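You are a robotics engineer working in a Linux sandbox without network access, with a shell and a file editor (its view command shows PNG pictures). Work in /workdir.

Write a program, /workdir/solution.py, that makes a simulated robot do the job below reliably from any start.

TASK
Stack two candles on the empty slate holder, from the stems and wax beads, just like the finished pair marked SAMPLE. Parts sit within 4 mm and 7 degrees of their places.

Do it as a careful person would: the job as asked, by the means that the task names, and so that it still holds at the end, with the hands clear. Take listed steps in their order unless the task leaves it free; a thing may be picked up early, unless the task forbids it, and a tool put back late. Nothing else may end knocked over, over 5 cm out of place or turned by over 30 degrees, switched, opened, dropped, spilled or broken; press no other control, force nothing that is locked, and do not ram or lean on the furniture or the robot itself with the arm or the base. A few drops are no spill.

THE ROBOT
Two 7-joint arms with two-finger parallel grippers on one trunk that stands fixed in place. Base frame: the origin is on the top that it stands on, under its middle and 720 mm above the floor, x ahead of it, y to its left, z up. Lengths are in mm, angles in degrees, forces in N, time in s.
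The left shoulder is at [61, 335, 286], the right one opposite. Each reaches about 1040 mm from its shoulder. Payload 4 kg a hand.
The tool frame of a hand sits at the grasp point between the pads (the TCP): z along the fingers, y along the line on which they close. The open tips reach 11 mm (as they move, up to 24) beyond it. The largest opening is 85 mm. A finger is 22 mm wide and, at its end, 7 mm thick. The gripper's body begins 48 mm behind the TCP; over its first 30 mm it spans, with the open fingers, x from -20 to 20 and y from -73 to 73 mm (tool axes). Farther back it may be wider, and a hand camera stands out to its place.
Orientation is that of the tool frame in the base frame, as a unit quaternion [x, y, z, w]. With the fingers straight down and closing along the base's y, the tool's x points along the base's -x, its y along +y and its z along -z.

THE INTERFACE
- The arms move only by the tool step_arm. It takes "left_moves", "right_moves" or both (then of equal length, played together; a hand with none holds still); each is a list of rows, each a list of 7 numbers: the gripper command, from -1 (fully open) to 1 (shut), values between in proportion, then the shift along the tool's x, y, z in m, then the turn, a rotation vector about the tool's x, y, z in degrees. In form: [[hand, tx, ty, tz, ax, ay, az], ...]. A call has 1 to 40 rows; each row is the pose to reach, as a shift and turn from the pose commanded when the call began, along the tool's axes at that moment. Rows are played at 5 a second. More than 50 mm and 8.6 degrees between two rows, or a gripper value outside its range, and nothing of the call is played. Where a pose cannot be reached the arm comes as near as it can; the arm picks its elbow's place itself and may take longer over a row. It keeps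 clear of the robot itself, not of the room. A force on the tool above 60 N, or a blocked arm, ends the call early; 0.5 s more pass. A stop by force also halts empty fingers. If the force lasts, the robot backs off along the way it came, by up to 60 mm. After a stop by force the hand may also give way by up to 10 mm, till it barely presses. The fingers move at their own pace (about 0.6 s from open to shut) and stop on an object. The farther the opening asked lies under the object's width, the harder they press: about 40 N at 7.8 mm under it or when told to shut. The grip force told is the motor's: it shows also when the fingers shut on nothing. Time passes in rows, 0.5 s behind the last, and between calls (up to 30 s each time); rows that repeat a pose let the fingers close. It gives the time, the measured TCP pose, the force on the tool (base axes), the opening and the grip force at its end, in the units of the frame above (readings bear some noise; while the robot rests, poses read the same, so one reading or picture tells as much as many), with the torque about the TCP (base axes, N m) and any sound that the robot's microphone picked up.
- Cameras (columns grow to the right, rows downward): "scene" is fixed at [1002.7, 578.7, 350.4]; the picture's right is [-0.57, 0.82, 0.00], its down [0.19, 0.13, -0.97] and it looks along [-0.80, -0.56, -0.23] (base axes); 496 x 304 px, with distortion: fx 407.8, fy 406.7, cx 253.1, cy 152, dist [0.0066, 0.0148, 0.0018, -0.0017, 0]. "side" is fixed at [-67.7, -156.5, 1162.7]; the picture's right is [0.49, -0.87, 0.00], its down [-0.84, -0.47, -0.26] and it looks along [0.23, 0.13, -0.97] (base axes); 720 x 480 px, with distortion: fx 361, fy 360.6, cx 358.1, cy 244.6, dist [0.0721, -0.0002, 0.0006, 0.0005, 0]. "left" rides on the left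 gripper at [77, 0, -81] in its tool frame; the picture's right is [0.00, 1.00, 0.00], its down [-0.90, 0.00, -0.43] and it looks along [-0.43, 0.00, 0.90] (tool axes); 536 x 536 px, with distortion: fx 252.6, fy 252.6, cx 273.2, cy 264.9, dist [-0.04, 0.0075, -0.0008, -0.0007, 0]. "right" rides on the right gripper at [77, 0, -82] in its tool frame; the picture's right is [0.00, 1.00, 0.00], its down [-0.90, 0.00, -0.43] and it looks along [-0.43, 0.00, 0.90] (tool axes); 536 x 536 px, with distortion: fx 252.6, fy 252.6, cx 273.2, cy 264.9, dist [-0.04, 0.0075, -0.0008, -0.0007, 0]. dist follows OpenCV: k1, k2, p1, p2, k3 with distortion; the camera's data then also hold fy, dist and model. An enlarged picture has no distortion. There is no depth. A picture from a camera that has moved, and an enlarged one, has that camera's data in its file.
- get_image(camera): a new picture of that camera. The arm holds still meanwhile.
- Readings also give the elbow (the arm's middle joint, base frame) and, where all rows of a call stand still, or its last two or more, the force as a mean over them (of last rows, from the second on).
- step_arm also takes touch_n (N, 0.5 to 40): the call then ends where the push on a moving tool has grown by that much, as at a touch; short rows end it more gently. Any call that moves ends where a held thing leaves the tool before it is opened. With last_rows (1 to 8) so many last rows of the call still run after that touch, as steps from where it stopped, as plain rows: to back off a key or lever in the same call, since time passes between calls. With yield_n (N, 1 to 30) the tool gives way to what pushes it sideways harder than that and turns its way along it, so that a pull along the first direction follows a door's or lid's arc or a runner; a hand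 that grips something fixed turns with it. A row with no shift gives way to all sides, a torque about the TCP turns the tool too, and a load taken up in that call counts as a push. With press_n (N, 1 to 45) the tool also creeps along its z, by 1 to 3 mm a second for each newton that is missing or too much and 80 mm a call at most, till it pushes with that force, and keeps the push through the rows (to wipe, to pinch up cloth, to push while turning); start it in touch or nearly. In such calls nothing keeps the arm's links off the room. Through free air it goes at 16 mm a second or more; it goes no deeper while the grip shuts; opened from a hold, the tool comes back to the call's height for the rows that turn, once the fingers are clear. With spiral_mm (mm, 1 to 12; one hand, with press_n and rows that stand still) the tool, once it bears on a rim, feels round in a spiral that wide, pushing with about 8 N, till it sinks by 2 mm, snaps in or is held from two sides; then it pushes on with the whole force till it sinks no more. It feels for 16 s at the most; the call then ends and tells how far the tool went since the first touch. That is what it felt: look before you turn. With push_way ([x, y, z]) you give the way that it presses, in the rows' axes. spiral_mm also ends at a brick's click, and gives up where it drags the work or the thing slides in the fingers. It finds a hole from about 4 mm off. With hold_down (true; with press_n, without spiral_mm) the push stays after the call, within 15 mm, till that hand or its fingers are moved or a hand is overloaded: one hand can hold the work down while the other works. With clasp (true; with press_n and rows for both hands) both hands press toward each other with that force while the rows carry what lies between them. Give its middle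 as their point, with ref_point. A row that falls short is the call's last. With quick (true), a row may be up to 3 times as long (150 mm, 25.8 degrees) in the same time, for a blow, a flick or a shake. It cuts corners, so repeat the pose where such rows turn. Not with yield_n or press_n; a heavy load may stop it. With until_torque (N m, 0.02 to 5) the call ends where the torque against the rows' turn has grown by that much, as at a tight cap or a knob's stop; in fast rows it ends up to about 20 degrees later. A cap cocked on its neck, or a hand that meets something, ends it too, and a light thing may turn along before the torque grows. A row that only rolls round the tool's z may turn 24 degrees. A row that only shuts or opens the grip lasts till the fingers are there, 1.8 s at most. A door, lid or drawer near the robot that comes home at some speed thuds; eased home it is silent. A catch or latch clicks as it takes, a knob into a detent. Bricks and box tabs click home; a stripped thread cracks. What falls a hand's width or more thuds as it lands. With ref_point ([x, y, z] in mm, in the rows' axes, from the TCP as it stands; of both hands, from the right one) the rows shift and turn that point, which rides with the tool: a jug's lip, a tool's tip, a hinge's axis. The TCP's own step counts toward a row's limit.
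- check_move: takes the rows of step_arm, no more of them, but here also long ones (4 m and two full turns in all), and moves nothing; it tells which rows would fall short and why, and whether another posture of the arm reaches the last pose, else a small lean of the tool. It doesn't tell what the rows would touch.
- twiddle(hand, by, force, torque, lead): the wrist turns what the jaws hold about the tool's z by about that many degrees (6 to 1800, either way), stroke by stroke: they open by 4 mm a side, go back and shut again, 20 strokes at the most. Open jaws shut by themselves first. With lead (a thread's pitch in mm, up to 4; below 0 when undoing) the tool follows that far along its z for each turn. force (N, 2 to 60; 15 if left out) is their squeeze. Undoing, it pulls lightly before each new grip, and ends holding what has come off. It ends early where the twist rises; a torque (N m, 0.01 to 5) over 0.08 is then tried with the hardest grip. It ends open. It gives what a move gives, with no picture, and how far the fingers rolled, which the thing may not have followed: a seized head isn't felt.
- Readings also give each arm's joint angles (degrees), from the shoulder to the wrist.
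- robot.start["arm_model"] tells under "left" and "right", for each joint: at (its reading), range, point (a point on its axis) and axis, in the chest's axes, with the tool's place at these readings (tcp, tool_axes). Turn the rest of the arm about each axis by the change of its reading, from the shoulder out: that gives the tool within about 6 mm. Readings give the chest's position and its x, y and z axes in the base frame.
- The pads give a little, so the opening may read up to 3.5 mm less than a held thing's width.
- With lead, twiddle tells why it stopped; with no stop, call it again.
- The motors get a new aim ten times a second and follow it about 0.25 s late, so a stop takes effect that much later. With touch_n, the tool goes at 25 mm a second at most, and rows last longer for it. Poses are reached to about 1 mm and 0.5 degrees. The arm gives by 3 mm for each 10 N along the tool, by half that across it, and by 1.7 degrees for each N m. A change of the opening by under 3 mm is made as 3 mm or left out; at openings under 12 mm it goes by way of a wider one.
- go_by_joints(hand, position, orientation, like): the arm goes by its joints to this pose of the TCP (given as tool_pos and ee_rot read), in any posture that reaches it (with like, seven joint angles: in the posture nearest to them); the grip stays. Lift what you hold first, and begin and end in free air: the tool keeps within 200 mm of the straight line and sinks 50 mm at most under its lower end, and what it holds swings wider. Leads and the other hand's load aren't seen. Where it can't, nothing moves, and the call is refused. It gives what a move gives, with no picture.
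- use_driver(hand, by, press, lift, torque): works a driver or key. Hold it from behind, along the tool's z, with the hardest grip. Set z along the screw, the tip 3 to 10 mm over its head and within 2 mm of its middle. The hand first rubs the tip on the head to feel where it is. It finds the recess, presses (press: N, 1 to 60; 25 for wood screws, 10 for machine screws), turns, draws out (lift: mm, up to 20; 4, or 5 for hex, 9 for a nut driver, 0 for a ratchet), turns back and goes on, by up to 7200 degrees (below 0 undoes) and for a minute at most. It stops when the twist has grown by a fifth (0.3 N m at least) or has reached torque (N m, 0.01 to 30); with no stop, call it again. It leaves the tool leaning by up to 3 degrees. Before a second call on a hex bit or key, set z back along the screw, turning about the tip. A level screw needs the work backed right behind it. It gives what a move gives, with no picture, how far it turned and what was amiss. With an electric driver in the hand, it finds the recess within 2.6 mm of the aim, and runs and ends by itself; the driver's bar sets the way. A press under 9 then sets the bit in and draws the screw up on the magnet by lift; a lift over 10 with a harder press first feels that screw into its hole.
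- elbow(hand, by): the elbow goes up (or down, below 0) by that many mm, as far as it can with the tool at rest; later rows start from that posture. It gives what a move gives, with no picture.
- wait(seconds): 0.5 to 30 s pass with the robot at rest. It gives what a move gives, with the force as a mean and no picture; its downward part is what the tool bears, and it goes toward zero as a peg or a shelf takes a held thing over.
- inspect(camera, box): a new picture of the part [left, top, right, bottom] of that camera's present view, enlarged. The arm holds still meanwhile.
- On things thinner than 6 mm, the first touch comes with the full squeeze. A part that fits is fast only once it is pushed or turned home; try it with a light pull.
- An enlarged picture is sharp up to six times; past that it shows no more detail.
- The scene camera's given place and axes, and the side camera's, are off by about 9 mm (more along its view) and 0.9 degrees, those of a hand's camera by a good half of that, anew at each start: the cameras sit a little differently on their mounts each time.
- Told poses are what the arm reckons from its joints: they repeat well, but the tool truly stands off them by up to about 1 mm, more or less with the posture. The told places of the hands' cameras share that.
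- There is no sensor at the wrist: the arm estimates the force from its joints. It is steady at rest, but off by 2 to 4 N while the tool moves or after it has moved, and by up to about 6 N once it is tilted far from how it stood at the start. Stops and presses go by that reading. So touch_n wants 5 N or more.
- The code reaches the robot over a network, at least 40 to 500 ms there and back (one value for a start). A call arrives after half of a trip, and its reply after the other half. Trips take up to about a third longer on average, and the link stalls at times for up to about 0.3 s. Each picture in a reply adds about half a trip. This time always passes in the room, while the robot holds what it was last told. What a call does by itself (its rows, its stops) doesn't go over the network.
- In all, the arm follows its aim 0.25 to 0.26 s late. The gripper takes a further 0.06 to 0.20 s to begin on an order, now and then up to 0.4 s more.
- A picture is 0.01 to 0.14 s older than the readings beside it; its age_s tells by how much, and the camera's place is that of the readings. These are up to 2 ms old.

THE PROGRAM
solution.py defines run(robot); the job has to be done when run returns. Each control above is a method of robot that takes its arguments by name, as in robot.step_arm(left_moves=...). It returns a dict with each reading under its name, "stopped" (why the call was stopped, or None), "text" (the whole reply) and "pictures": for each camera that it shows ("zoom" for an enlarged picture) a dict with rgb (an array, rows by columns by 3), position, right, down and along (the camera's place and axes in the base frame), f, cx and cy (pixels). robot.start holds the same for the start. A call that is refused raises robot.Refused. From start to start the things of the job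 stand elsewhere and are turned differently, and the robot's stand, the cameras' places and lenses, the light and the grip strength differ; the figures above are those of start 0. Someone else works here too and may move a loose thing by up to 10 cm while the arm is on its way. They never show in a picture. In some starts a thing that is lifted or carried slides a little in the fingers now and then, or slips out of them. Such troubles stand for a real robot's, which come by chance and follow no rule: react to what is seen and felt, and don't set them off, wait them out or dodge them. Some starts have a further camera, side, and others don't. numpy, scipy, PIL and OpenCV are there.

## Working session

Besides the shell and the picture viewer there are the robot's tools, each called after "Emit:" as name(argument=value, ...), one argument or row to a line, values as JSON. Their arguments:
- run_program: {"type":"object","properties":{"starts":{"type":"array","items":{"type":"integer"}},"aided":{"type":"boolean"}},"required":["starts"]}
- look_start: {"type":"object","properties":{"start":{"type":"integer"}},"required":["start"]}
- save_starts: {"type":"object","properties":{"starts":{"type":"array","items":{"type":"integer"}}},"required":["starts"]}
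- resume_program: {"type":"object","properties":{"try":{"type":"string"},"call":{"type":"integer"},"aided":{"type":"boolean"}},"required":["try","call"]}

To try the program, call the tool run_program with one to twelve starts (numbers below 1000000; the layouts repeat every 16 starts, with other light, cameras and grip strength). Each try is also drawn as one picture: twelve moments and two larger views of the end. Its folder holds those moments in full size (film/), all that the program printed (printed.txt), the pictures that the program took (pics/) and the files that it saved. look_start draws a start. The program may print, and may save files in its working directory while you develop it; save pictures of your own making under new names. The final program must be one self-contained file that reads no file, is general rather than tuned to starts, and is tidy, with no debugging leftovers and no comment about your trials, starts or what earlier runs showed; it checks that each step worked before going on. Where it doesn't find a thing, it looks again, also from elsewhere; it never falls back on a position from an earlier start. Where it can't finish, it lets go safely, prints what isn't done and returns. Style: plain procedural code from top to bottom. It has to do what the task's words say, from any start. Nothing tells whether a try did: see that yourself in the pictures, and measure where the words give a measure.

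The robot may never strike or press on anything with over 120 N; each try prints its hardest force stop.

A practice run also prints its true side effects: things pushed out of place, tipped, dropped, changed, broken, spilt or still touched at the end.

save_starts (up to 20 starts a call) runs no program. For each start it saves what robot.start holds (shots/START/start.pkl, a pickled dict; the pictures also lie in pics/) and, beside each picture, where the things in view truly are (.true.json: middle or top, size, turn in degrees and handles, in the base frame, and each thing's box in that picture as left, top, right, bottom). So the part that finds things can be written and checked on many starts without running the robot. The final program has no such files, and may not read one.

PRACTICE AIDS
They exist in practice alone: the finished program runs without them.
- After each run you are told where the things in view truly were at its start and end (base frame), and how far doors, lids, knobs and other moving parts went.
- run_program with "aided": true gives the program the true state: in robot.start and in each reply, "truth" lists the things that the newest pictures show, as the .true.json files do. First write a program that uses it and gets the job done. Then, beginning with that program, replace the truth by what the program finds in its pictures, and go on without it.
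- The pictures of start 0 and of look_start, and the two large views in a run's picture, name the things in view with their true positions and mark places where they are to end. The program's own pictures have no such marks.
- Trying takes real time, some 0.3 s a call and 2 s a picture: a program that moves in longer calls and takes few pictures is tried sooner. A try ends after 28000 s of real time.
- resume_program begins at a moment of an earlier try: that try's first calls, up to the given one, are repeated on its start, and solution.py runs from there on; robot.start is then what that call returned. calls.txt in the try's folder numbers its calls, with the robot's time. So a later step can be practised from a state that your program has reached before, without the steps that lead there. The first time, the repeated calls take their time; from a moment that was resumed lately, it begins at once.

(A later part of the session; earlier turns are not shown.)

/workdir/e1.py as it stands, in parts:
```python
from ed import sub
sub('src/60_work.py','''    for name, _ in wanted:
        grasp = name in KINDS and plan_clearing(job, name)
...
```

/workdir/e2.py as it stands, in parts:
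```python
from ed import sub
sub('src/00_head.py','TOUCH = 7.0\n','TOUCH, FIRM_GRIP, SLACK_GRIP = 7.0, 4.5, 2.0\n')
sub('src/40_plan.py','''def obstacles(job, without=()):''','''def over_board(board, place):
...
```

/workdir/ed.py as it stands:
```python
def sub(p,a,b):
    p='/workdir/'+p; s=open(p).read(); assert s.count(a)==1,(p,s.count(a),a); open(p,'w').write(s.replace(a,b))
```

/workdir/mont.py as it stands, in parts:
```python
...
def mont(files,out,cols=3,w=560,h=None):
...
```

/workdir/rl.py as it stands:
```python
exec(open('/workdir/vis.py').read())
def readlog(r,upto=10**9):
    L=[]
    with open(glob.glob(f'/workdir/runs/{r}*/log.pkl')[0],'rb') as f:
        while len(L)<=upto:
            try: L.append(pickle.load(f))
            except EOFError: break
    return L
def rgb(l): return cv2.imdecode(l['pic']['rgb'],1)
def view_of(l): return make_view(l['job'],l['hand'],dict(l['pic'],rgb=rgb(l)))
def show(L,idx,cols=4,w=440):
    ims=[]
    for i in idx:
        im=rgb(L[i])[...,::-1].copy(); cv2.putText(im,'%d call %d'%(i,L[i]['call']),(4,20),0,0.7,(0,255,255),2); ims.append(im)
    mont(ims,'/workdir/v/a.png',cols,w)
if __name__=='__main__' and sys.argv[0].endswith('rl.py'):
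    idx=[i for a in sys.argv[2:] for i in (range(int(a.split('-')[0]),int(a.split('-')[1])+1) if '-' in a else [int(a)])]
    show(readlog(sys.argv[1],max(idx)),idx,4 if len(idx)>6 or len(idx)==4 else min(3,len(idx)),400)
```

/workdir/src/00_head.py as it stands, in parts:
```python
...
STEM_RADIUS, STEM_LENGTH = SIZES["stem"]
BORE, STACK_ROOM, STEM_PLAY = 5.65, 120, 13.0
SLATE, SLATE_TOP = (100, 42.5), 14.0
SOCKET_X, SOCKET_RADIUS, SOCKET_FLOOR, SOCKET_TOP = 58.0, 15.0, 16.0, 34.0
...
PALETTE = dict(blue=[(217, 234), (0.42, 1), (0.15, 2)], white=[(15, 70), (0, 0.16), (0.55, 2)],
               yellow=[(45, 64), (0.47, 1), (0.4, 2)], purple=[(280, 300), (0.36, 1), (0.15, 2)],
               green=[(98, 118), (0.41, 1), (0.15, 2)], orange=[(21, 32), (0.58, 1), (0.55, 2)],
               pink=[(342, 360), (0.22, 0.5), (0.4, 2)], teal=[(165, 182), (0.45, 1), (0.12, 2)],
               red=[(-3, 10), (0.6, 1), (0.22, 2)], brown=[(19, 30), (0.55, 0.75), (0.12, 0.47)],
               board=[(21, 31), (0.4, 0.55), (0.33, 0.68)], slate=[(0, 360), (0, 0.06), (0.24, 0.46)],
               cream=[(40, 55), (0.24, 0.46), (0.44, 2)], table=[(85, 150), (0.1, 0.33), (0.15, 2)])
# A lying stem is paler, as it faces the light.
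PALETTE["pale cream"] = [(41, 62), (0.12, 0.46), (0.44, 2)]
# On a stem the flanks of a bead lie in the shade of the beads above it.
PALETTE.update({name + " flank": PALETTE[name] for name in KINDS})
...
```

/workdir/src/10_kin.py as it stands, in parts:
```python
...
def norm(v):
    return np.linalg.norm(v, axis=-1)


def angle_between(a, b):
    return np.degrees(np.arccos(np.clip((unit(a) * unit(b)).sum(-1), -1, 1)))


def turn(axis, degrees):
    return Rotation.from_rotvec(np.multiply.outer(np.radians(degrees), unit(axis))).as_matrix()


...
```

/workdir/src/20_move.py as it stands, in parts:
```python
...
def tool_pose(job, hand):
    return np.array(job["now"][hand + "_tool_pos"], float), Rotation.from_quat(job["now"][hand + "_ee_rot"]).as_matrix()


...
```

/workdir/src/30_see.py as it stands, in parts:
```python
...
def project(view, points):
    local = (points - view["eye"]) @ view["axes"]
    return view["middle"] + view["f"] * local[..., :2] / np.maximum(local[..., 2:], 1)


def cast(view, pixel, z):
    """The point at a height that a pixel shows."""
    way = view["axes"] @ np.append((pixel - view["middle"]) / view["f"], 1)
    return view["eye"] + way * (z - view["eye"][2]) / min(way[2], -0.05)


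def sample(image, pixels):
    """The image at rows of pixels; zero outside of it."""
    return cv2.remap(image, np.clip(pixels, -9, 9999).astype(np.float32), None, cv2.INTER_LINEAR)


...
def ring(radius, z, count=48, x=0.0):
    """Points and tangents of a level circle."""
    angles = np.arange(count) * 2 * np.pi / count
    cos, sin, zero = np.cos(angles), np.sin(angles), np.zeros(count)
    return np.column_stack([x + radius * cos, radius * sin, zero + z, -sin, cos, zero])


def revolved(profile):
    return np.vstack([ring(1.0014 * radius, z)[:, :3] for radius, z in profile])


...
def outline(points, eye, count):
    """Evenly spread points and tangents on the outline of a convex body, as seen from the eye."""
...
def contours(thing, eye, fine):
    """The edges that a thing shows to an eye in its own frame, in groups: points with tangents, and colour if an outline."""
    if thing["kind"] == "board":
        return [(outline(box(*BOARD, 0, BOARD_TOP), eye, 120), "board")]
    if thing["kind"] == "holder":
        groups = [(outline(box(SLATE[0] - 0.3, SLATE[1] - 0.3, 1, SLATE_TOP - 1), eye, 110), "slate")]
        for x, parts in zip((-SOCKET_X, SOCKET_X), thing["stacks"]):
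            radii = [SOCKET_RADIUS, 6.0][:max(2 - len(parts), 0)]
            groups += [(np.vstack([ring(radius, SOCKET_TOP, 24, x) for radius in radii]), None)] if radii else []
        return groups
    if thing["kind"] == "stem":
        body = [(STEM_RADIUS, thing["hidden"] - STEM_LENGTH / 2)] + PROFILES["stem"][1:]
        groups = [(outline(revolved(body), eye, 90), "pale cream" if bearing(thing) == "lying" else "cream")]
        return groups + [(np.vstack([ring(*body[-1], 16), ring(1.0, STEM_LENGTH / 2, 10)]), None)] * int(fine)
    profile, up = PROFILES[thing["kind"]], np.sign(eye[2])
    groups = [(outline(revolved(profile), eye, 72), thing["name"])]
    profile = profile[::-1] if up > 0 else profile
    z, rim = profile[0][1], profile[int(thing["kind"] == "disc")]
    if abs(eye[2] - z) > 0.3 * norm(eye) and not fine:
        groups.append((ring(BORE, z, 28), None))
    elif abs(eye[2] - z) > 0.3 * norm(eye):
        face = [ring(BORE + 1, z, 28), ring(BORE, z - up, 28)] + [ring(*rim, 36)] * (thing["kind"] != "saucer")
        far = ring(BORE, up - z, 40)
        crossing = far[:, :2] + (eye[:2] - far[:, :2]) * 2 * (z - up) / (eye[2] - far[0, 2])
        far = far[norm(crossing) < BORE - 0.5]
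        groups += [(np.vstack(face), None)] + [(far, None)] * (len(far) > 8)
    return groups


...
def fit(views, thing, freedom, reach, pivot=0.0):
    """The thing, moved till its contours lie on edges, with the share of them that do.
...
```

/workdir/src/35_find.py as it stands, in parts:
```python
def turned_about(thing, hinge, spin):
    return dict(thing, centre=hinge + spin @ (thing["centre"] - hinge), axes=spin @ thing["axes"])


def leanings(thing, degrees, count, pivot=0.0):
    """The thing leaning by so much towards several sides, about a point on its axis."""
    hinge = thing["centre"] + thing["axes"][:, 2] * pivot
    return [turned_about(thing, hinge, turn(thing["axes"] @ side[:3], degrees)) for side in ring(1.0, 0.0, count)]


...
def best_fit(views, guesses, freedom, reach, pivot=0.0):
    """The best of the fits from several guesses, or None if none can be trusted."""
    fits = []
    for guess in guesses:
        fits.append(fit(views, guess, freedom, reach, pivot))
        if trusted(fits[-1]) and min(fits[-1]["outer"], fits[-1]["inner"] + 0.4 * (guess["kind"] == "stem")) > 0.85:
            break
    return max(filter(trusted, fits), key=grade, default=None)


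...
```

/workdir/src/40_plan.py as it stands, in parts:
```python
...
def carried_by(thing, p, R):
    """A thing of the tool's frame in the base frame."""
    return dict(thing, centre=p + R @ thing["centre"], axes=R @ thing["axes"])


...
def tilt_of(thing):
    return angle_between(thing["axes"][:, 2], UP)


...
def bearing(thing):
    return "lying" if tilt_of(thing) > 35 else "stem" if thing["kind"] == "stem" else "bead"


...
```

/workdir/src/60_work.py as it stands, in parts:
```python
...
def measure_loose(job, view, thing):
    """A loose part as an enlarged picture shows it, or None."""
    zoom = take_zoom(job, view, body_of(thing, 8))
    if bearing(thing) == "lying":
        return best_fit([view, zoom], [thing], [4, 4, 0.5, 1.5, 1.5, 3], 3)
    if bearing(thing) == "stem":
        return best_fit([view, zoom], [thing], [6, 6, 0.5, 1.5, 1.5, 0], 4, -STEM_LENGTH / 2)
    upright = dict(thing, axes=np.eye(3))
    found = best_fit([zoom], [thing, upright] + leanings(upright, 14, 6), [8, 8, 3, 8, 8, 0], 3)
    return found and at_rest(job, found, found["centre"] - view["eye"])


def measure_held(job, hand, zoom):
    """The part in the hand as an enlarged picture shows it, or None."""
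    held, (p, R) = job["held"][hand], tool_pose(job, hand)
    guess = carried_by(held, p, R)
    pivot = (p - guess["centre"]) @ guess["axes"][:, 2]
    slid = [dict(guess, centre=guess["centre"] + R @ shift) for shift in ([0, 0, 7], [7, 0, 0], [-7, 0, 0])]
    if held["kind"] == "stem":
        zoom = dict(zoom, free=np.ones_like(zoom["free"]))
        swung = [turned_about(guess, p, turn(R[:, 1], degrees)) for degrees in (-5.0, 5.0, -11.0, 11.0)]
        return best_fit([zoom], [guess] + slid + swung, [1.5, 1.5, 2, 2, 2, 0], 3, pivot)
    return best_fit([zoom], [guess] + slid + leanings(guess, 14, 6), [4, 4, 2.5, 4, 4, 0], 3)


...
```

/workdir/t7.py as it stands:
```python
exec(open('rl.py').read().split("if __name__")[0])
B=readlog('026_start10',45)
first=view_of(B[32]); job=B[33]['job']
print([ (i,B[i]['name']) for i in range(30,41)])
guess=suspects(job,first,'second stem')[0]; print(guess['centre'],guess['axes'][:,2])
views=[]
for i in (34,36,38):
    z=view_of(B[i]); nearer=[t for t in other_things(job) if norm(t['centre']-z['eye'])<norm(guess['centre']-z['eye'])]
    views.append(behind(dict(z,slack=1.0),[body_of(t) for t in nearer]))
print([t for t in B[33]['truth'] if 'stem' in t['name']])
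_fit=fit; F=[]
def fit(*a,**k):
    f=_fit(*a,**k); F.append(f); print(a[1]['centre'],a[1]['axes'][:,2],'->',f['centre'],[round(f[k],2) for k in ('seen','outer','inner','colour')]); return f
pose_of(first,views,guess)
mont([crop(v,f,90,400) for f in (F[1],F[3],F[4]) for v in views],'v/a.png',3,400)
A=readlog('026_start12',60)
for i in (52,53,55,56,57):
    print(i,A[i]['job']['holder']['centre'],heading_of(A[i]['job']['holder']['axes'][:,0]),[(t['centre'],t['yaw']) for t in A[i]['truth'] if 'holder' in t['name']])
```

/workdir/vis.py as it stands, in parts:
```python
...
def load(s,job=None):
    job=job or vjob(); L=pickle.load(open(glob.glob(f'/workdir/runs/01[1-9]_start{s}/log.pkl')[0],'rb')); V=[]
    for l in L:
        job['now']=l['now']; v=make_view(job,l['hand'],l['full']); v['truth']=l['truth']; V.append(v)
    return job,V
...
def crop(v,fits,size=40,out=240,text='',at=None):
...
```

```bash
cd /workdir && cat > t10.py <<'E'
exec(open('rl.py').read().split("if __name__")[0])
H=pickle.load(open('held.pkl','rb')); ims=[]
if len(sys.argv)>1: exec(open(sys.argv[1]).read())
for n,(r,i,a,b) in enumerate(H):
    j=b['job']; hand=b['hand']; v,z=view_of(a),view_of(b); p,R=tool_pose(j,hand); g=carried_by(j['held'][hand],p,R)
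    T=[t for t in a['truth'] if 'stem' in t['name']]; t=min(T,key=lambda t:norm(t['centre']-g['centre'])) if T else None
    t0=time.process_time()
    f=measure_held(j,hand,z) if measure_held.__code__.co_argcount==3 else measure_held(j,hand,v,z)
    lean=angle_between(j['held'][hand]['axes'][:,2],[0,0,-1])
    print(n,r,i,'lean %.0f'%lean,'prior',np.round((g['centre']-t['centre'])@R,1) if t else None,'t',t and t['tilt'],'|',f and (np.round((f['centre']-t['centre'])@R,1) if t else None,round(tilt_of(f),1),'/'.join('%.2f'%f[k] for k in ('seen','outer','inner','colour'))),'%.1fs'%(time.process_time()-t0))
    ims.append(crop(dict(z,free=np.ones_like(z['free'])),f or g,size=268*((g['centre']-z['eye'])@z['axes'][:,2])/z['f'],out=300,text='%d %s'%(n,bool(f)),at=cast(z,np.array([268.,268]),g['centre'][2]) if 0 else z['eye']+z['axes']@np.append((268-z['middle'])/z['f'],1)*((g['centre']-z['eye'])@z['axes'][:,2])))
mont(ims,'v/a.png',7,260)
E
python t10.py
```

```text
0 018_start0 14 lean 20 prior [-1.3 -0.  -0. ] t 0 | (array([-1.7,  1. , -0.4]), np.float64(0.4), '1.00/0.83/0.92/1.00') 0.1s
1 018_start0 23 lean 20 prior [-0.6  0.1 -0.2] t 0 | (array([-1. ,  1.3,  0.5]), np.float64(0.2), '1.00/0.73/0.85/1.00') 0.1s
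2 018_start1 15 lean 20 prior [0.2 0.5 0.7] t 0 | (array([0.4, 0.9, 0.3]), np.float64(0.2), '1.00/0.72/0.92/0.88') 0.2s
3 018_start1 20 lean 20 prior [ 1.  -0.2 -0.5] t 0 | (array([-0. ,  0.5,  0.4]), np.float64(0.1), '1.00/0.81/0.92/0.98') 0.1s
4 018_start2 14 lean 20 prior [1.6 0.5 0.8] t 4 | (array([-3.8,  0.6,  0.6]), np.float64(5.1), '1.00/0.59/0.38/0.89') 0.2s
5 018_start2 21 lean 20 prior [ 0.5 -0.2 -0.4] t 0 | (array([-0.7,  0.3,  1.8]), np.float64(0.3), '1.00/0.83/0.92/1.00') 0.1s
6 018_start3 14 lean 20 prior [-0.   0.2  0.4] t 1 | (array([-0.5,  0.8,  1.5]), np.float64(0.8), '1.00/0.88/0.96/0.90') 0.0s
7 018_start3 19 lean 20 prior [ 1.2 -0.1 -1.3] t 1 | (array([ 0.2, -0. , -0.6]), np.float64(0.8), '1.00/0.79/0.92/0.98') 0.2s
8 018_start5 14 lean 20 prior [ 0.8 -0.2 -1. ] t 0 | (array([-0.8,  0.6,  0.2]), np.float64(0.2), '1.00/0.89/0.96/0.96') 0.0s
9 018_start6 14 lean 20 prior [-0.3  0.1 -0.4] t 0 | (array([-0.6,  0.9,  0.5]), np.float64(0.4), '1.00/0.79/1.00/0.94') 0.2s
10 018_start6 19 lean 20 prior [-0.2 -0.4  0.2] t 0 | (array([-0.8,  0.6,  1.5]), np.float64(0.4), '1.00/0.79/1.00/1.00') 0.1s
11 026_start10 23 lean 55 prior [-0.2 -0.2 -0.2] t 1 | (array([-0.7,  0.8, -0.5]), np.float64(0.9), '1.00/0.83/0.92/0.53') 0.1s
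12 026_start10 26 lean 56 prior [-0.9  1.  -0.7] t 0 | None 0.1s
13 026_start10 42 lean 55 prior [ 7.3  1.5 -6.8] t 178 | (array([ 1.9,  0.4, -4.6]), np.float64(1.5), '1.00/0.72/0.31/0.68') 0.1s
14 026_start11 23 lean 55 prior [-0.  -0.2  0.7] t 0 | (array([-1.1,  0.1,  0.8]), np.float64(0.3), '1.00/0.84/0.96/0.75') 0.1s
15 026_start11 26 lean 55 prior [-2.1  1.   1.2] t 0 | (array([-1.9,  0.8,  1. ]), np.float64(0.1), '1.00/0.84/0.92/0.65') 0.2s
16 026_start11 40 lean 55 prior [-0.6  0.7  0.3] t 0 | (array([-1.2,  2.2,  1.8]), np.float64(0.3), '1.00/0.79/1.00/0.56') 0.1s
17 026_start11 43 lean 55 prior [-1.4  1.1  1.1] t 1 | (array([-1.2,  0.6,  1.3]), np.float64(0.3), '1.00/0.78/0.96/0.69') 0.1s
18 026_start12 30 lean 70 prior [-0.4 -0.5  0.8] t 1 | None 0.1s
19 026_start12 33 lean 70 prior [-1.  -0.1  0.3] t 1 | None 0.1s
20 026_start12 54 lean 55 prior [-1.1 -0.3  0.3] t 0 | None 0.1s
21 026_start12 57 lean 55 prior [-1.3 -0.6 -0.2] t 1 | None 0.1s
22 026_start12 63 lean 54 prior [-1.9  0.1  1.3] t 0 | None 0.1s
23 026_start12 78 lean 55 prior [-0.9 -0.5  0.8] t 0 | (array([-1. ,  0.3,  1.1]), np.float64(0.5), '1.00/0.86/0.92/0.62') 0.0s
24 026_start12 81 lean 55 prior [-1.1  0.3 -0.3] t 1 | None 0.1s
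25 026_start12 102 lean 70 prior [-2.  -0.7 -1.6] t 2 | None 0.1s
26 026_start12 105 lean 70 prior [-1.7 -0.2 -1.6] t 2 | None 0.1s
27 026_start12 135 lean 70 prior [-0.7  0.   0.3] t 1 | None 0.1s
28 026_start12 138 lean 70 prior [-1.2  0.1  0.4] t 1 | None 0.1s
29 026_start12 159 lean 70 prior [-1.1 -0.6 -0.1] t 0 | None 0.2s
30 026_start12 162 lean 70 prior [-0.4 -0.7  0.3] t 1 | None 0.1s
31 026_start12 183 lean 55 prior [-0.7 -0.6 -0.1] t 0 | None 0.2s
32 026_start13 23 lean 42 prior [-0.6  1.1 -0.3] t 1 | None 0.2s
33 026_start13 29 lean 34 prior [6.7 2.8 3.6] t 1 | (array([-2.3,  1.7, -2. ]), np.float64(3.6), '1.00/0.76/0.31/0.41') 0.2s
34 026_start13 31 lean 45 prior [-1.8  1.4 -1.3] t 1 | (array([-2.1,  2.2, -1.8]), np.float64(4.0), '1.00/0.70/0.27/0.40') 0.2s
35 026_start13 35 lean 46 prior [-2.9  1.6 -2.3] t 3 | (array([-4.2,  1.2, -3.7]), np.float64(2.8), '1.00/0.56/0.27/0.32') 0.2s
36 026_start13 55 lean 70 prior [-0.2  0.2 -0.2] t 1 | (array([-1.3,  1.4,  1.7]), np.float64(0.6), '1.00/0.64/0.96/0.79') 0.1s
37 026_start13 58 lean 70 prior [-2.5  1.5 -1.3] t 3 | None 0.1s
38 026_start13 79 lean 70 prior [-0.2  0.1 -0.7] t 0 | (array([-1.2,  1.1,  1.1]), np.float64(0.7), '1.00/0.69/0.96/0.81') 0.1s
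39 026_start13 82 lean 71 prior [-2.3  0.8 -0.8] t 4 | None 0.1s
40 026_start13 100 lean 70 prior [-0.1 -0.  -0.2] t 1 | (array([ 5.4,  0.3, -2.2]), np.float64(2.2), '1.00/0.68/0.44/0.32') 0.1s
41 026_start13 103 lean 72 prior [ 5.3  0.6 -3.1] t 2 | (array([-0. ,  0.3, -0.5]), np.float64(1.9), '1.00/0.64/0.92/0.42') 0.1s
```

View /workdir/v/a.png

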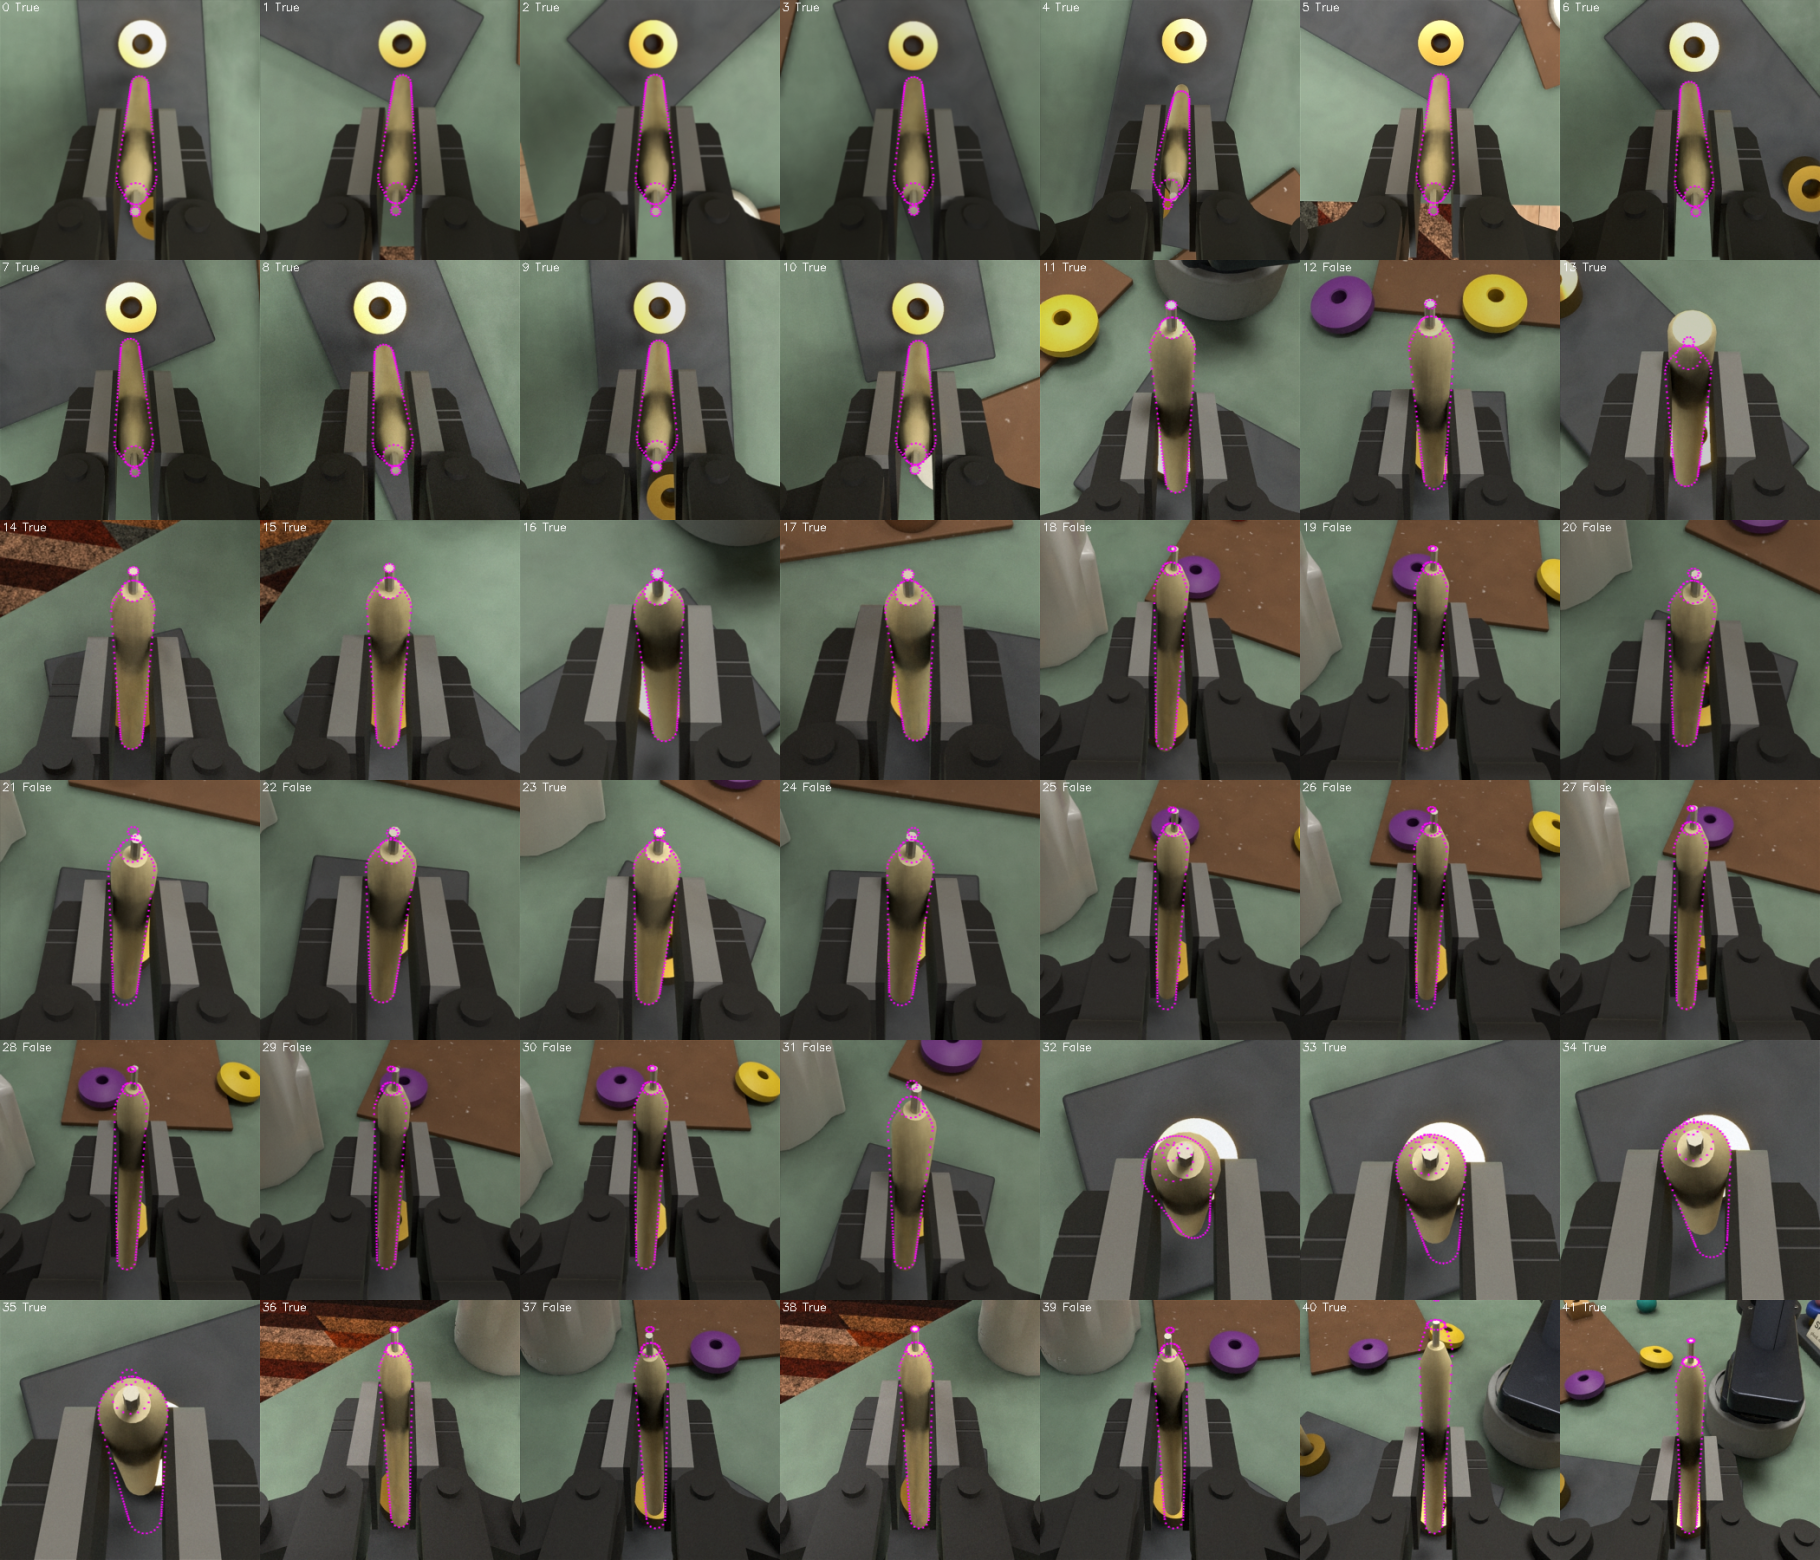

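```bash
cd /workdir && cat > t11.py <<'E'
exec(open('rl.py').read().split("if __name__")[0])
H=pickle.load(open('held.pkl','rb'))
for n in (0,2,11,12,16,18,20,23,25,31,36,37,41):
    r,i,a,b=H[n]
    j=b['job']; hand=b['hand']; v,z=view_of(a),view_of(b); p,R=tool_pose(j,hand); g=carried_by(j['held'][hand],p,R)
    z=dict(z,free=np.ones_like(z['free']))
    f=fit([z],g,[1.5,1.5,2,2,2,0],3,(p-g['centre'])@g['axes'][:,2])
    pts=f['centre']+np.linspace(-70,56,10)[:,None]*f['axes'][:,2]
    hsv=sample(z['hsv'],project(z,pts)[None])[0]
    print(n,'/'.join('%.2f'%f[k] for k in ('seen','outer','inner','colour')),'H',hsv[:,0].round().astype(int),'S',(hsv[:,1]*100).astype(int),'V',(hsv[:,2]*100).astype(int))
E
python t11.py
```

```text
0 1.00/0.83/0.92/1.00 H [45 45 45 45 45 45 45 45 44 45] S [43 42 43 42 43 42 41 38 38 35] V [62 61 62 63 61 60 53 57 76 81]
2 1.00/0.71/0.92/0.88 H [41 42 42 43 43 44 43 42 44 44] S [43 43 42 43 44 43 43 38 38 36] V [54 56 55 55 54 52 37 38 63 72]
11 1.00/0.83/0.92/0.53 H [44 43 42 43 43 40 46 46 46 46] S [35 37 39 38 39 48 47 34 34 33] V [51 51 51 48 43 17 13 30 34 44]
12 1.00/0.83/0.96/0.20 H [38 40 39 41 40 43 43 41 42 43] S [45 45 45 47 48 42 36 36 38 35] V [37 38 36 34 31 15 19 35 40 53]
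16 1.00/0.78/1.00/0.56 H [45 44 45 42 43 42 40 44 46 46] S [38 38 39 41 41 40 49 49 36 33] V [47 48 47 47 44 41 22 12 23 36]
18 1.00/0.82/0.96/0.19 H [40 40 41 41 41 41 41 44 42 44] S [48 48 49 51 49 48 45 36 36 36] V [38 35 39 37 37 35 34 26 34 54]
20 1.00/0.83/0.92/0.13 H [43 40 42 41 41 42 41 43 42 44] S [47 48 47 48 48 47 41 35 36 36] V [35 36 35 33 34 32 26 24 36 50]
23 1.00/0.86/0.92/0.62 H [40 41 40 42 42 42 41 41 43 44] S [47 47 49 47 46 45 40 35 36 36] V [44 44 42 42 41 42 33 30 43 59]
25 1.00/0.79/0.92/0.08 H [40 39 40 40 40 40 42 42 39 42] S [46 48 51 51 53 50 47 40 40 37] V [33 33 33 30 32 31 26 18 27 47]
31 1.00/0.79/0.96/0.19 H [41 42 42 41 42 41 42 43 43 43] S [47 47 48 50 47 40 36 38 38 36] V [36 36 36 35 33 18 21 35 42 53]
36 1.00/0.64/0.96/0.79 H [40 39 40 40 39 41 41 43 38 40] S [42 47 48 46 46 45 42 36 36 38] V [54 52 52 55 53 51 50 27 43 64]
37 1.00/0.76/0.92/0.02 H [40 42 39 40 42 42 41 35 44 43] S [45 45 46 43 47 50 50 53 39 37] V [32 30 32 33 31 29 24  8 20 39]
41 1.00/0.61/0.08/0.42 H [42 39 40 40 40 44 43 44 42 39] S [45 46 44 44 46 61 40 37 38 33] V [44 43 42 42 35  9 19 32 38 42]
```

```bash
cd /workdir && python - <<'E'
from ed import sub
sub('src/00_head.py','''# A lying stem is paler, as it faces the light.
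PALETTE["pale cream"] = [(41, 62), (0.12, 0.46), (0.44, 2)]
''','''# A lying stem faces the light, and a held one is in the shade of the hand.
PALETTE.update({"pale cream": [(41, 62), (0.12, 0.46), (0.44, 2)], "shaded cream": [(37, 55), (0.24, 0.53), (0.2, 2)]})
''')
sub('src/30_see.py','''        groups = [(outline(revolved(body), eye, 90), "pale cream" if bearing(thing) == "lying" else "cream")]
        return groups + [(np.vstack([ring(*body[-1], 16), ring(1.0, STEM_LENGTH / 2, 10)]), None)] * int(fine)
''','''        if bearing(thing) == "lying":
            return [(outline(revolved(body), eye, 90), "pale cream"), (outline(revolved(WICK), eye, 20), None)]
        groups = [(outline(revolved(body), eye, 90), "cream" if thing["hidden"] else "shaded cream")]
        return groups + [(np.vstack([ring(*body[-1], 16), ring(*WICK[-1], 10)]), None)] * int(fine)
''')
sub('src/00_head.py','''BORE, STACK_ROOM, STEM_PLAY = 5.65, 120, 13.0
''','''WICK = [(1.0, 65), (1.0, 73)]
BORE, STACK_ROOM, STEM_PLAY = 5.65, 120, 13.0
''')
sub('src/30_see.py','''fits[-1]["inner"] + 0.4 * (guess["kind"] == "stem")) > 0.85''','''fits[-1]["inner"] + 0.3 * (guess["kind"] == "stem")) > 0.85''')
sub('src/60_work.py','''    pivot = (p - guess["centre"]) @ guess["axes"][:, 2]
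    slid = [dict(guess, centre=guess["centre"] + R @ shift) for shift in ([0, 0, 7], [7, 0, 0], [-7, 0, 0])]
    if held["kind"] == "stem":
        zoom = dict(zoom, free=np.ones_like(zoom["free"]))
        swung = [turned_about(guess, p, turn(R[:, 1], degrees)) for degrees in (-5.0, 5.0, -11.0, 11.0)]
        return best_fit([zoom], [guess] + slid + swung, [1.5, 1.5, 2, 2, 2, 0], 3, pivot)
    return best_fit([zoom], [guess] + slid + leanings(guess, 14, 6), [4, 4, 2.5, 4, 4, 0], 3)
''','''    if held["kind"] != "stem":
        slid = [dict(guess, centre=guess["centre"] + R @ shift) for shift in ([0, 0, 7], [7, 0, 0], [-7, 0, 0])]
        return best_fit([zoom], [guess] + slid + leanings(guess, 14, 6), [4, 4, 2.5, 4, 4, 0], 3)
    pinch = p + R[:, 2] * 15
    swung = [turned_about(guess, pinch, turn(R[:, 1], degrees)) for degrees in (0.0, -4.0, 4.0, -9.0, 9.0, -15.0, 15.0)]
    guesses = [dict(one, centre=one["centre"] + one["axes"][:, 2] * slide + R[:, 1] * aside)
               for slide in (0, -4, 4, -8, -13) for aside in (0, -1.2, 1.2) for one in swung]
    pivot = (pinch - guess["centre"]) @ guess["axes"][:, 2]
    found = best_fit([dict(zoom, free=np.ones_like(zoom["free"]))], guesses, [1.5, 1.5, 2, 2, 2, 0], 3, pivot)
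    wick_seen = found and found["inner"] > 0.55
    return found if wick_seen else None
''')
E
python t10.py | sed 's/np.float64//g; s/array//g'; python t7.py | head -12
```

```text
0 018_start0 14 lean 20 prior [-1.3 -0.  -0. ] t 0 | (([-1.7,  1. , -0.4]), (0.4), '1.00/0.83/0.92/1.00') 0.1s
1 018_start0 23 lean 20 prior [-0.6  0.1 -0.2] t 0 | (([-1. ,  1.3,  0.5]), (0.2), '1.00/0.73/0.85/1.00') 0.1s
2 018_start1 15 lean 20 prior [0.2 0.5 0.7] t 0 | (([0.5, 0.9, 0.3]), (0.2), '1.00/0.72/0.92/1.00') 0.1s
3 018_start1 20 lean 20 prior [ 1.  -0.2 -0.5] t 0 | (([-0.1,  0.5,  0.5]), (0.1), '1.00/0.81/0.92/1.00') 0.1s
4 018_start2 14 lean 20 prior [1.6 0.5 0.8] t 4 | (([-3.8,  0.6,  0.5]), (5.2), '1.00/0.57/0.42/1.00') 0.1s
5 018_start2 21 lean 20 prior [ 0.5 -0.2 -0.4] t 0 | (([-0.5,  0.3,  1.6]), (0.3), '1.00/0.83/0.92/1.00') 0.1s
6 018_start3 14 lean 20 prior [-0.   0.2  0.4] t 1 | (([-0.5,  0.8,  1.5]), (0.8), '1.00/0.88/0.96/1.00') 0.0s
7 018_start3 19 lean 20 prior [ 1.2 -0.1 -1.3] t 1 | (([ 0.3, -0. , -0.7]), (0.8), '1.00/0.81/0.92/1.00') 0.1s
8 018_start5 14 lean 20 prior [ 0.8 -0.2 -1. ] t 0 | (([-0.7,  0.6,  0.1]), (0.1), '1.00/0.90/0.96/1.00') 0.0s
9 018_start6 14 lean 20 prior [-0.3  0.1 -0.4] t 0 | (([-0.5,  0.9,  0.5]), (0.4), '1.00/0.79/1.00/1.00') 0.1s
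10 018_start6 19 lean 20 prior [-0.2 -0.4  0.2] t 0 | (([-0.7,  0.6,  1.2]), (0.4), '1.00/0.79/1.00/1.00') 0.2s
11 026_start10 23 lean 55 prior [-0.2 -0.2 -0.2] t 1 | (([-0.7,  0.8, -0.6]), (0.9), '1.00/0.83/0.92/0.89') 0.1s
12 026_start10 26 lean 56 prior [-0.9  1.  -0.7] t 0 | (([-0.6,  0.5, -0.3]), (0.6), '1.00/0.83/0.96/0.96') 0.1s
13 026_start10 42 lean 55 prior [ 7.3  1.5 -6.8] t 178 | (([ 2. ,  0.4, -4.7]), (1.5), '1.00/0.72/0.38/0.86') 0.1s
14 026_start11 23 lean 55 prior [-0.  -0.2  0.7] t 0 | (([-1.1,  0.1,  0.8]), (0.3), '1.00/0.84/0.96/1.00') 0.1s
15 026_start11 26 lean 55 prior [-2.1  1.   1.2] t 0 | (([-3.5,  0.8,  3.3]), (0.3), '1.00/0.87/0.92/1.00') 0.0s
16 026_start11 40 lean 55 prior [-0.6  0.7  0.3] t 0 | (([-1.2,  2.2,  1.9]), (0.3), '1.00/0.79/1.00/0.88') 0.1s
17 026_start11 43 lean 55 prior [-1.4  1.1  1.1] t 1 | (([-1.2,  0.6,  1.3]), (0.3), '1.00/0.77/0.96/1.00') 0.2s
18 026_start12 30 lean 70 prior [-0.4 -0.5  0.8] t 1 | (([-1.1, -0.3,  0.9]), (1.0), '1.00/0.78/0.96/1.00') 0.1s
19 026_start12 33 lean 70 prior [-1.  -0.1  0.3] t 1 | (([-1.7,  0.2, -0.2]), (0.8), '1.00/0.80/0.96/0.99') 0.1s
20 026_start12 54 lean 55 prior [-1.1 -0.3  0.3] t 0 | (([-3.1,  0.1,  2.6]), (0.2), '1.00/0.84/0.92/1.00') 0.1s
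21 026_start12 57 lean 55 prior [-1.3 -0.6 -0.2] t 1 | (([-1.3, -0.2,  0.5]), (1.3), '1.00/0.83/0.92/1.00') 0.2s
22 026_start12 63 lean 54 prior [-1.9  0.1  1.3] t 0 | (([-3.5,  0.4,  3.6]), (0.6), '1.00/0.82/0.88/0.99') 0.2s
23 026_start12 78 lean 55 prior [-0.9 -0.5  0.8] t 0 | (([-1. ,  0.3,  1.1]), (0.5), '1.00/0.87/0.92/1.00') 0.0s
24 026_start12 81 lean 55 prior [-1.1  0.3 -0.3] t 1 | (([-1.3,  0.2,  0.1]), (0.7), '1.00/0.84/0.88/0.95') 0.2s
25 026_start12 102 lean 70 prior [-2.  -0.7 -1.6] t 2 | (([-1. , -0.1,  0.5]), (2.3), '1.00/0.79/0.92/0.97') 0.2s
26 026_start12 105 lean 70 prior [-1.7 -0.2 -1.6] t 2 | (([-0.8,  0.3, -0.2]), (2.7), '1.00/0.84/0.92/0.92') 0.2s
27 026_start12 135 lean 70 prior [-0.7  0.   0.3] t 1 | (([-1.2,  0.5,  0.4]), (0.5), '1.00/0.76/0.96/1.00') 0.2s
28 026_start12 138 lean 70 prior [-1.2  0.1  0.4] t 1 | (([-3.2,  0.8,  3.1]), (1.3), '1.00/0.74/0.96/0.93') 0.2s
29 026_start12 159 lean 70 prior [-1.1 -0.6 -0.1] t 0 | (([-1.7,  0.4,  0.1]), (0.4), '1.00/0.74/0.96/0.98') 0.2s
30 026_start12 162 lean 70 prior [-0.4 -0.7  0.3] t 1 | (([-0.9, -0.2,  0.7]), (0.4), '1.00/0.81/0.96/0.92') 0.2s
31 026_start12 183 lean 55 prior [-0.7 -0.6 -0.1] t 0 | (([-1.9, -0.1,  0.2]), (0.4), '1.00/0.79/0.96/1.00') 0.2s
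32 026_start13 23 lean 42 prior [-0.6  1.1 -0.3] t 1 | (([8.4, 1.7, 4.5]), (10.1), '1.00/0.96/0.31/0.31') 0.2s
33 026_start13 29 lean 34 prior [6.7 2.8 3.6] t 1 | (([4. , 1.2, 1.7]), (4.3), '1.00/0.97/0.42/1.00') 0.2s
34 026_start13 31 lean 45 prior [-1.8  1.4 -1.3] t 1 | (([1.4, 1.4, 1.1]), (1.0), '1.00/0.82/0.85/0.73') 0.2s
35 026_start13 35 lean 46 prior [-2.9  1.6 -2.3] t 3 | (([0.8, 0.8, 0.3]), (4.1), '1.00/0.79/0.88/0.74') 0.2s
36 026_start13 55 lean 70 prior [-0.2  0.2 -0.2] t 1 | (([-1.3,  1.4,  1.7]), (0.6), '1.00/0.63/0.96/1.00') 0.2s
37 026_start13 58 lean 70 prior [-2.5  1.5 -1.3] t 3 | (([-3.1,  1. ,  2.4]), (2.9), '1.00/0.76/0.92/0.85') 0.2s
38 026_start13 79 lean 70 prior [-0.2  0.1 -0.7] t 0 | (([-1.2,  1.1,  1.1]), (0.7), '1.00/0.69/0.96/1.00') 0.2s
39 026_start13 82 lean 71 prior [-2.3  0.8 -0.8] t 4 | (([-2.8,  0.1,  2.9]), (3.0), '1.00/0.77/0.92/0.86') 0.2s
40 026_start13 100 lean 70 prior [-0.1 -0.  -0.2] t 1 | (([-0.5,  0.1,  0.4]), (1.1), '1.00/0.74/0.88/0.85') 0.2s
41 026_start13 103 lean 72 prior [ 5.3  0.6 -3.1] t 2 | (([ 0.1,  0.3, -0.4]), (2.2), '1.00/0.76/0.92/0.86') 0.1s
[(30, 'get_image'), (31, 'inspect'), (32, 'get_image'), (33, 'get_image'), (34, 'inspect'), (35, 'get_image'), (36, 'inspect'), (37, 'get_image'), (38, 'inspect'), (39, 'get_image'), (40, 'inspect')]
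[325.   27.5  10. ] [-0.62  0.79  0.  ]
[{'name': 'wax stem', 'centre': [145.0, -56.0, 89.0], 'size': [10.0, 10.0, 146.0], 'yaw': 7.0, 'tilt': 1, 'foot_top_z': [16.0, 162.0]}, {'name': 'wax stem', 'centre': [327.0, 26.0, 11.0], 'size': [10.0, 10.0, 146.0], 'yaw': 39.0, 'tilt': 90, 'foot_top_z': [4.0, 17.0]}]
[327.62  23.24  12.1 ] [-0.63  0.77  0.1 ] -> [325.54  25.3   10.05] [np.float64(0.97), np.float64(0.61), np.float64(0.37), np.float32(0.97)]
[322.56  29.38  12.9 ] [-0.63  0.77  0.1 ] -> [319.6   31.91  11.01] [np.float64(0.96), np.float64(0.69), np.float64(0.28), np.float32(1.0)]
[317.49  35.52  13.71] [-0.63  0.77  0.1 ] -> [318.69  36.58   9.93] [np.float64(0.94), np.float64(0.89), np.float64(0.07), np.float32(1.0)]
[322.56  29.38  12.9 ] [ 0.63 -0.77 -0.1 ] -> [322.14  32.3   10.87] [np.float64(0.94), np.float64(0.83), np.float64(0.18), np.float32(0.96)]
[327.62  23.24  12.1 ] [ 0.63 -0.77 -0.1 ] -> [327.21  26.53  10.4 ] [np.float64(0.95), np.float64(0.96), np.float64(0.85), np.float32(1.0)]
[332.69  17.11  11.29] [ 0.63 -0.77 -0.1 ] -> [332.64  20.08   9.61] [np.float64(0.96), np.float64(0.85), np.float64(0.3), np.float32(1.0)]
52 [  44.94 -159.1     0.  ] 51.95703192287521 [([36.0, -158.0, 17.0], -128.0)]
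53 [  44.94 -159.1     0.  ] 51.95703192287521 [([36.0, -158.0, 17.0], -128.0)]
55 [  44.94 -159.1     0.  ] 51.95703192287521 [([36.0, -158.0, 17.0], -128.0)]Traceback (most recent call last):
  File "<stdin>", line 18, in <module>
  File "/workdir/ed.py", line 2, in sub
    p='/workdir/'+p; s=open(p).read(); assert s.count(a)==1,(p,s.count(a),a); open(p,'w').write(s.replace(a,b))
                                              ^^^^^^^^^^^^^
AssertionError: ('/workdir/src/30_see.py', 0, 'fits[-1]["inner"] + 0.4 * (guess["kind"] == "stem")) > 0.85')
```

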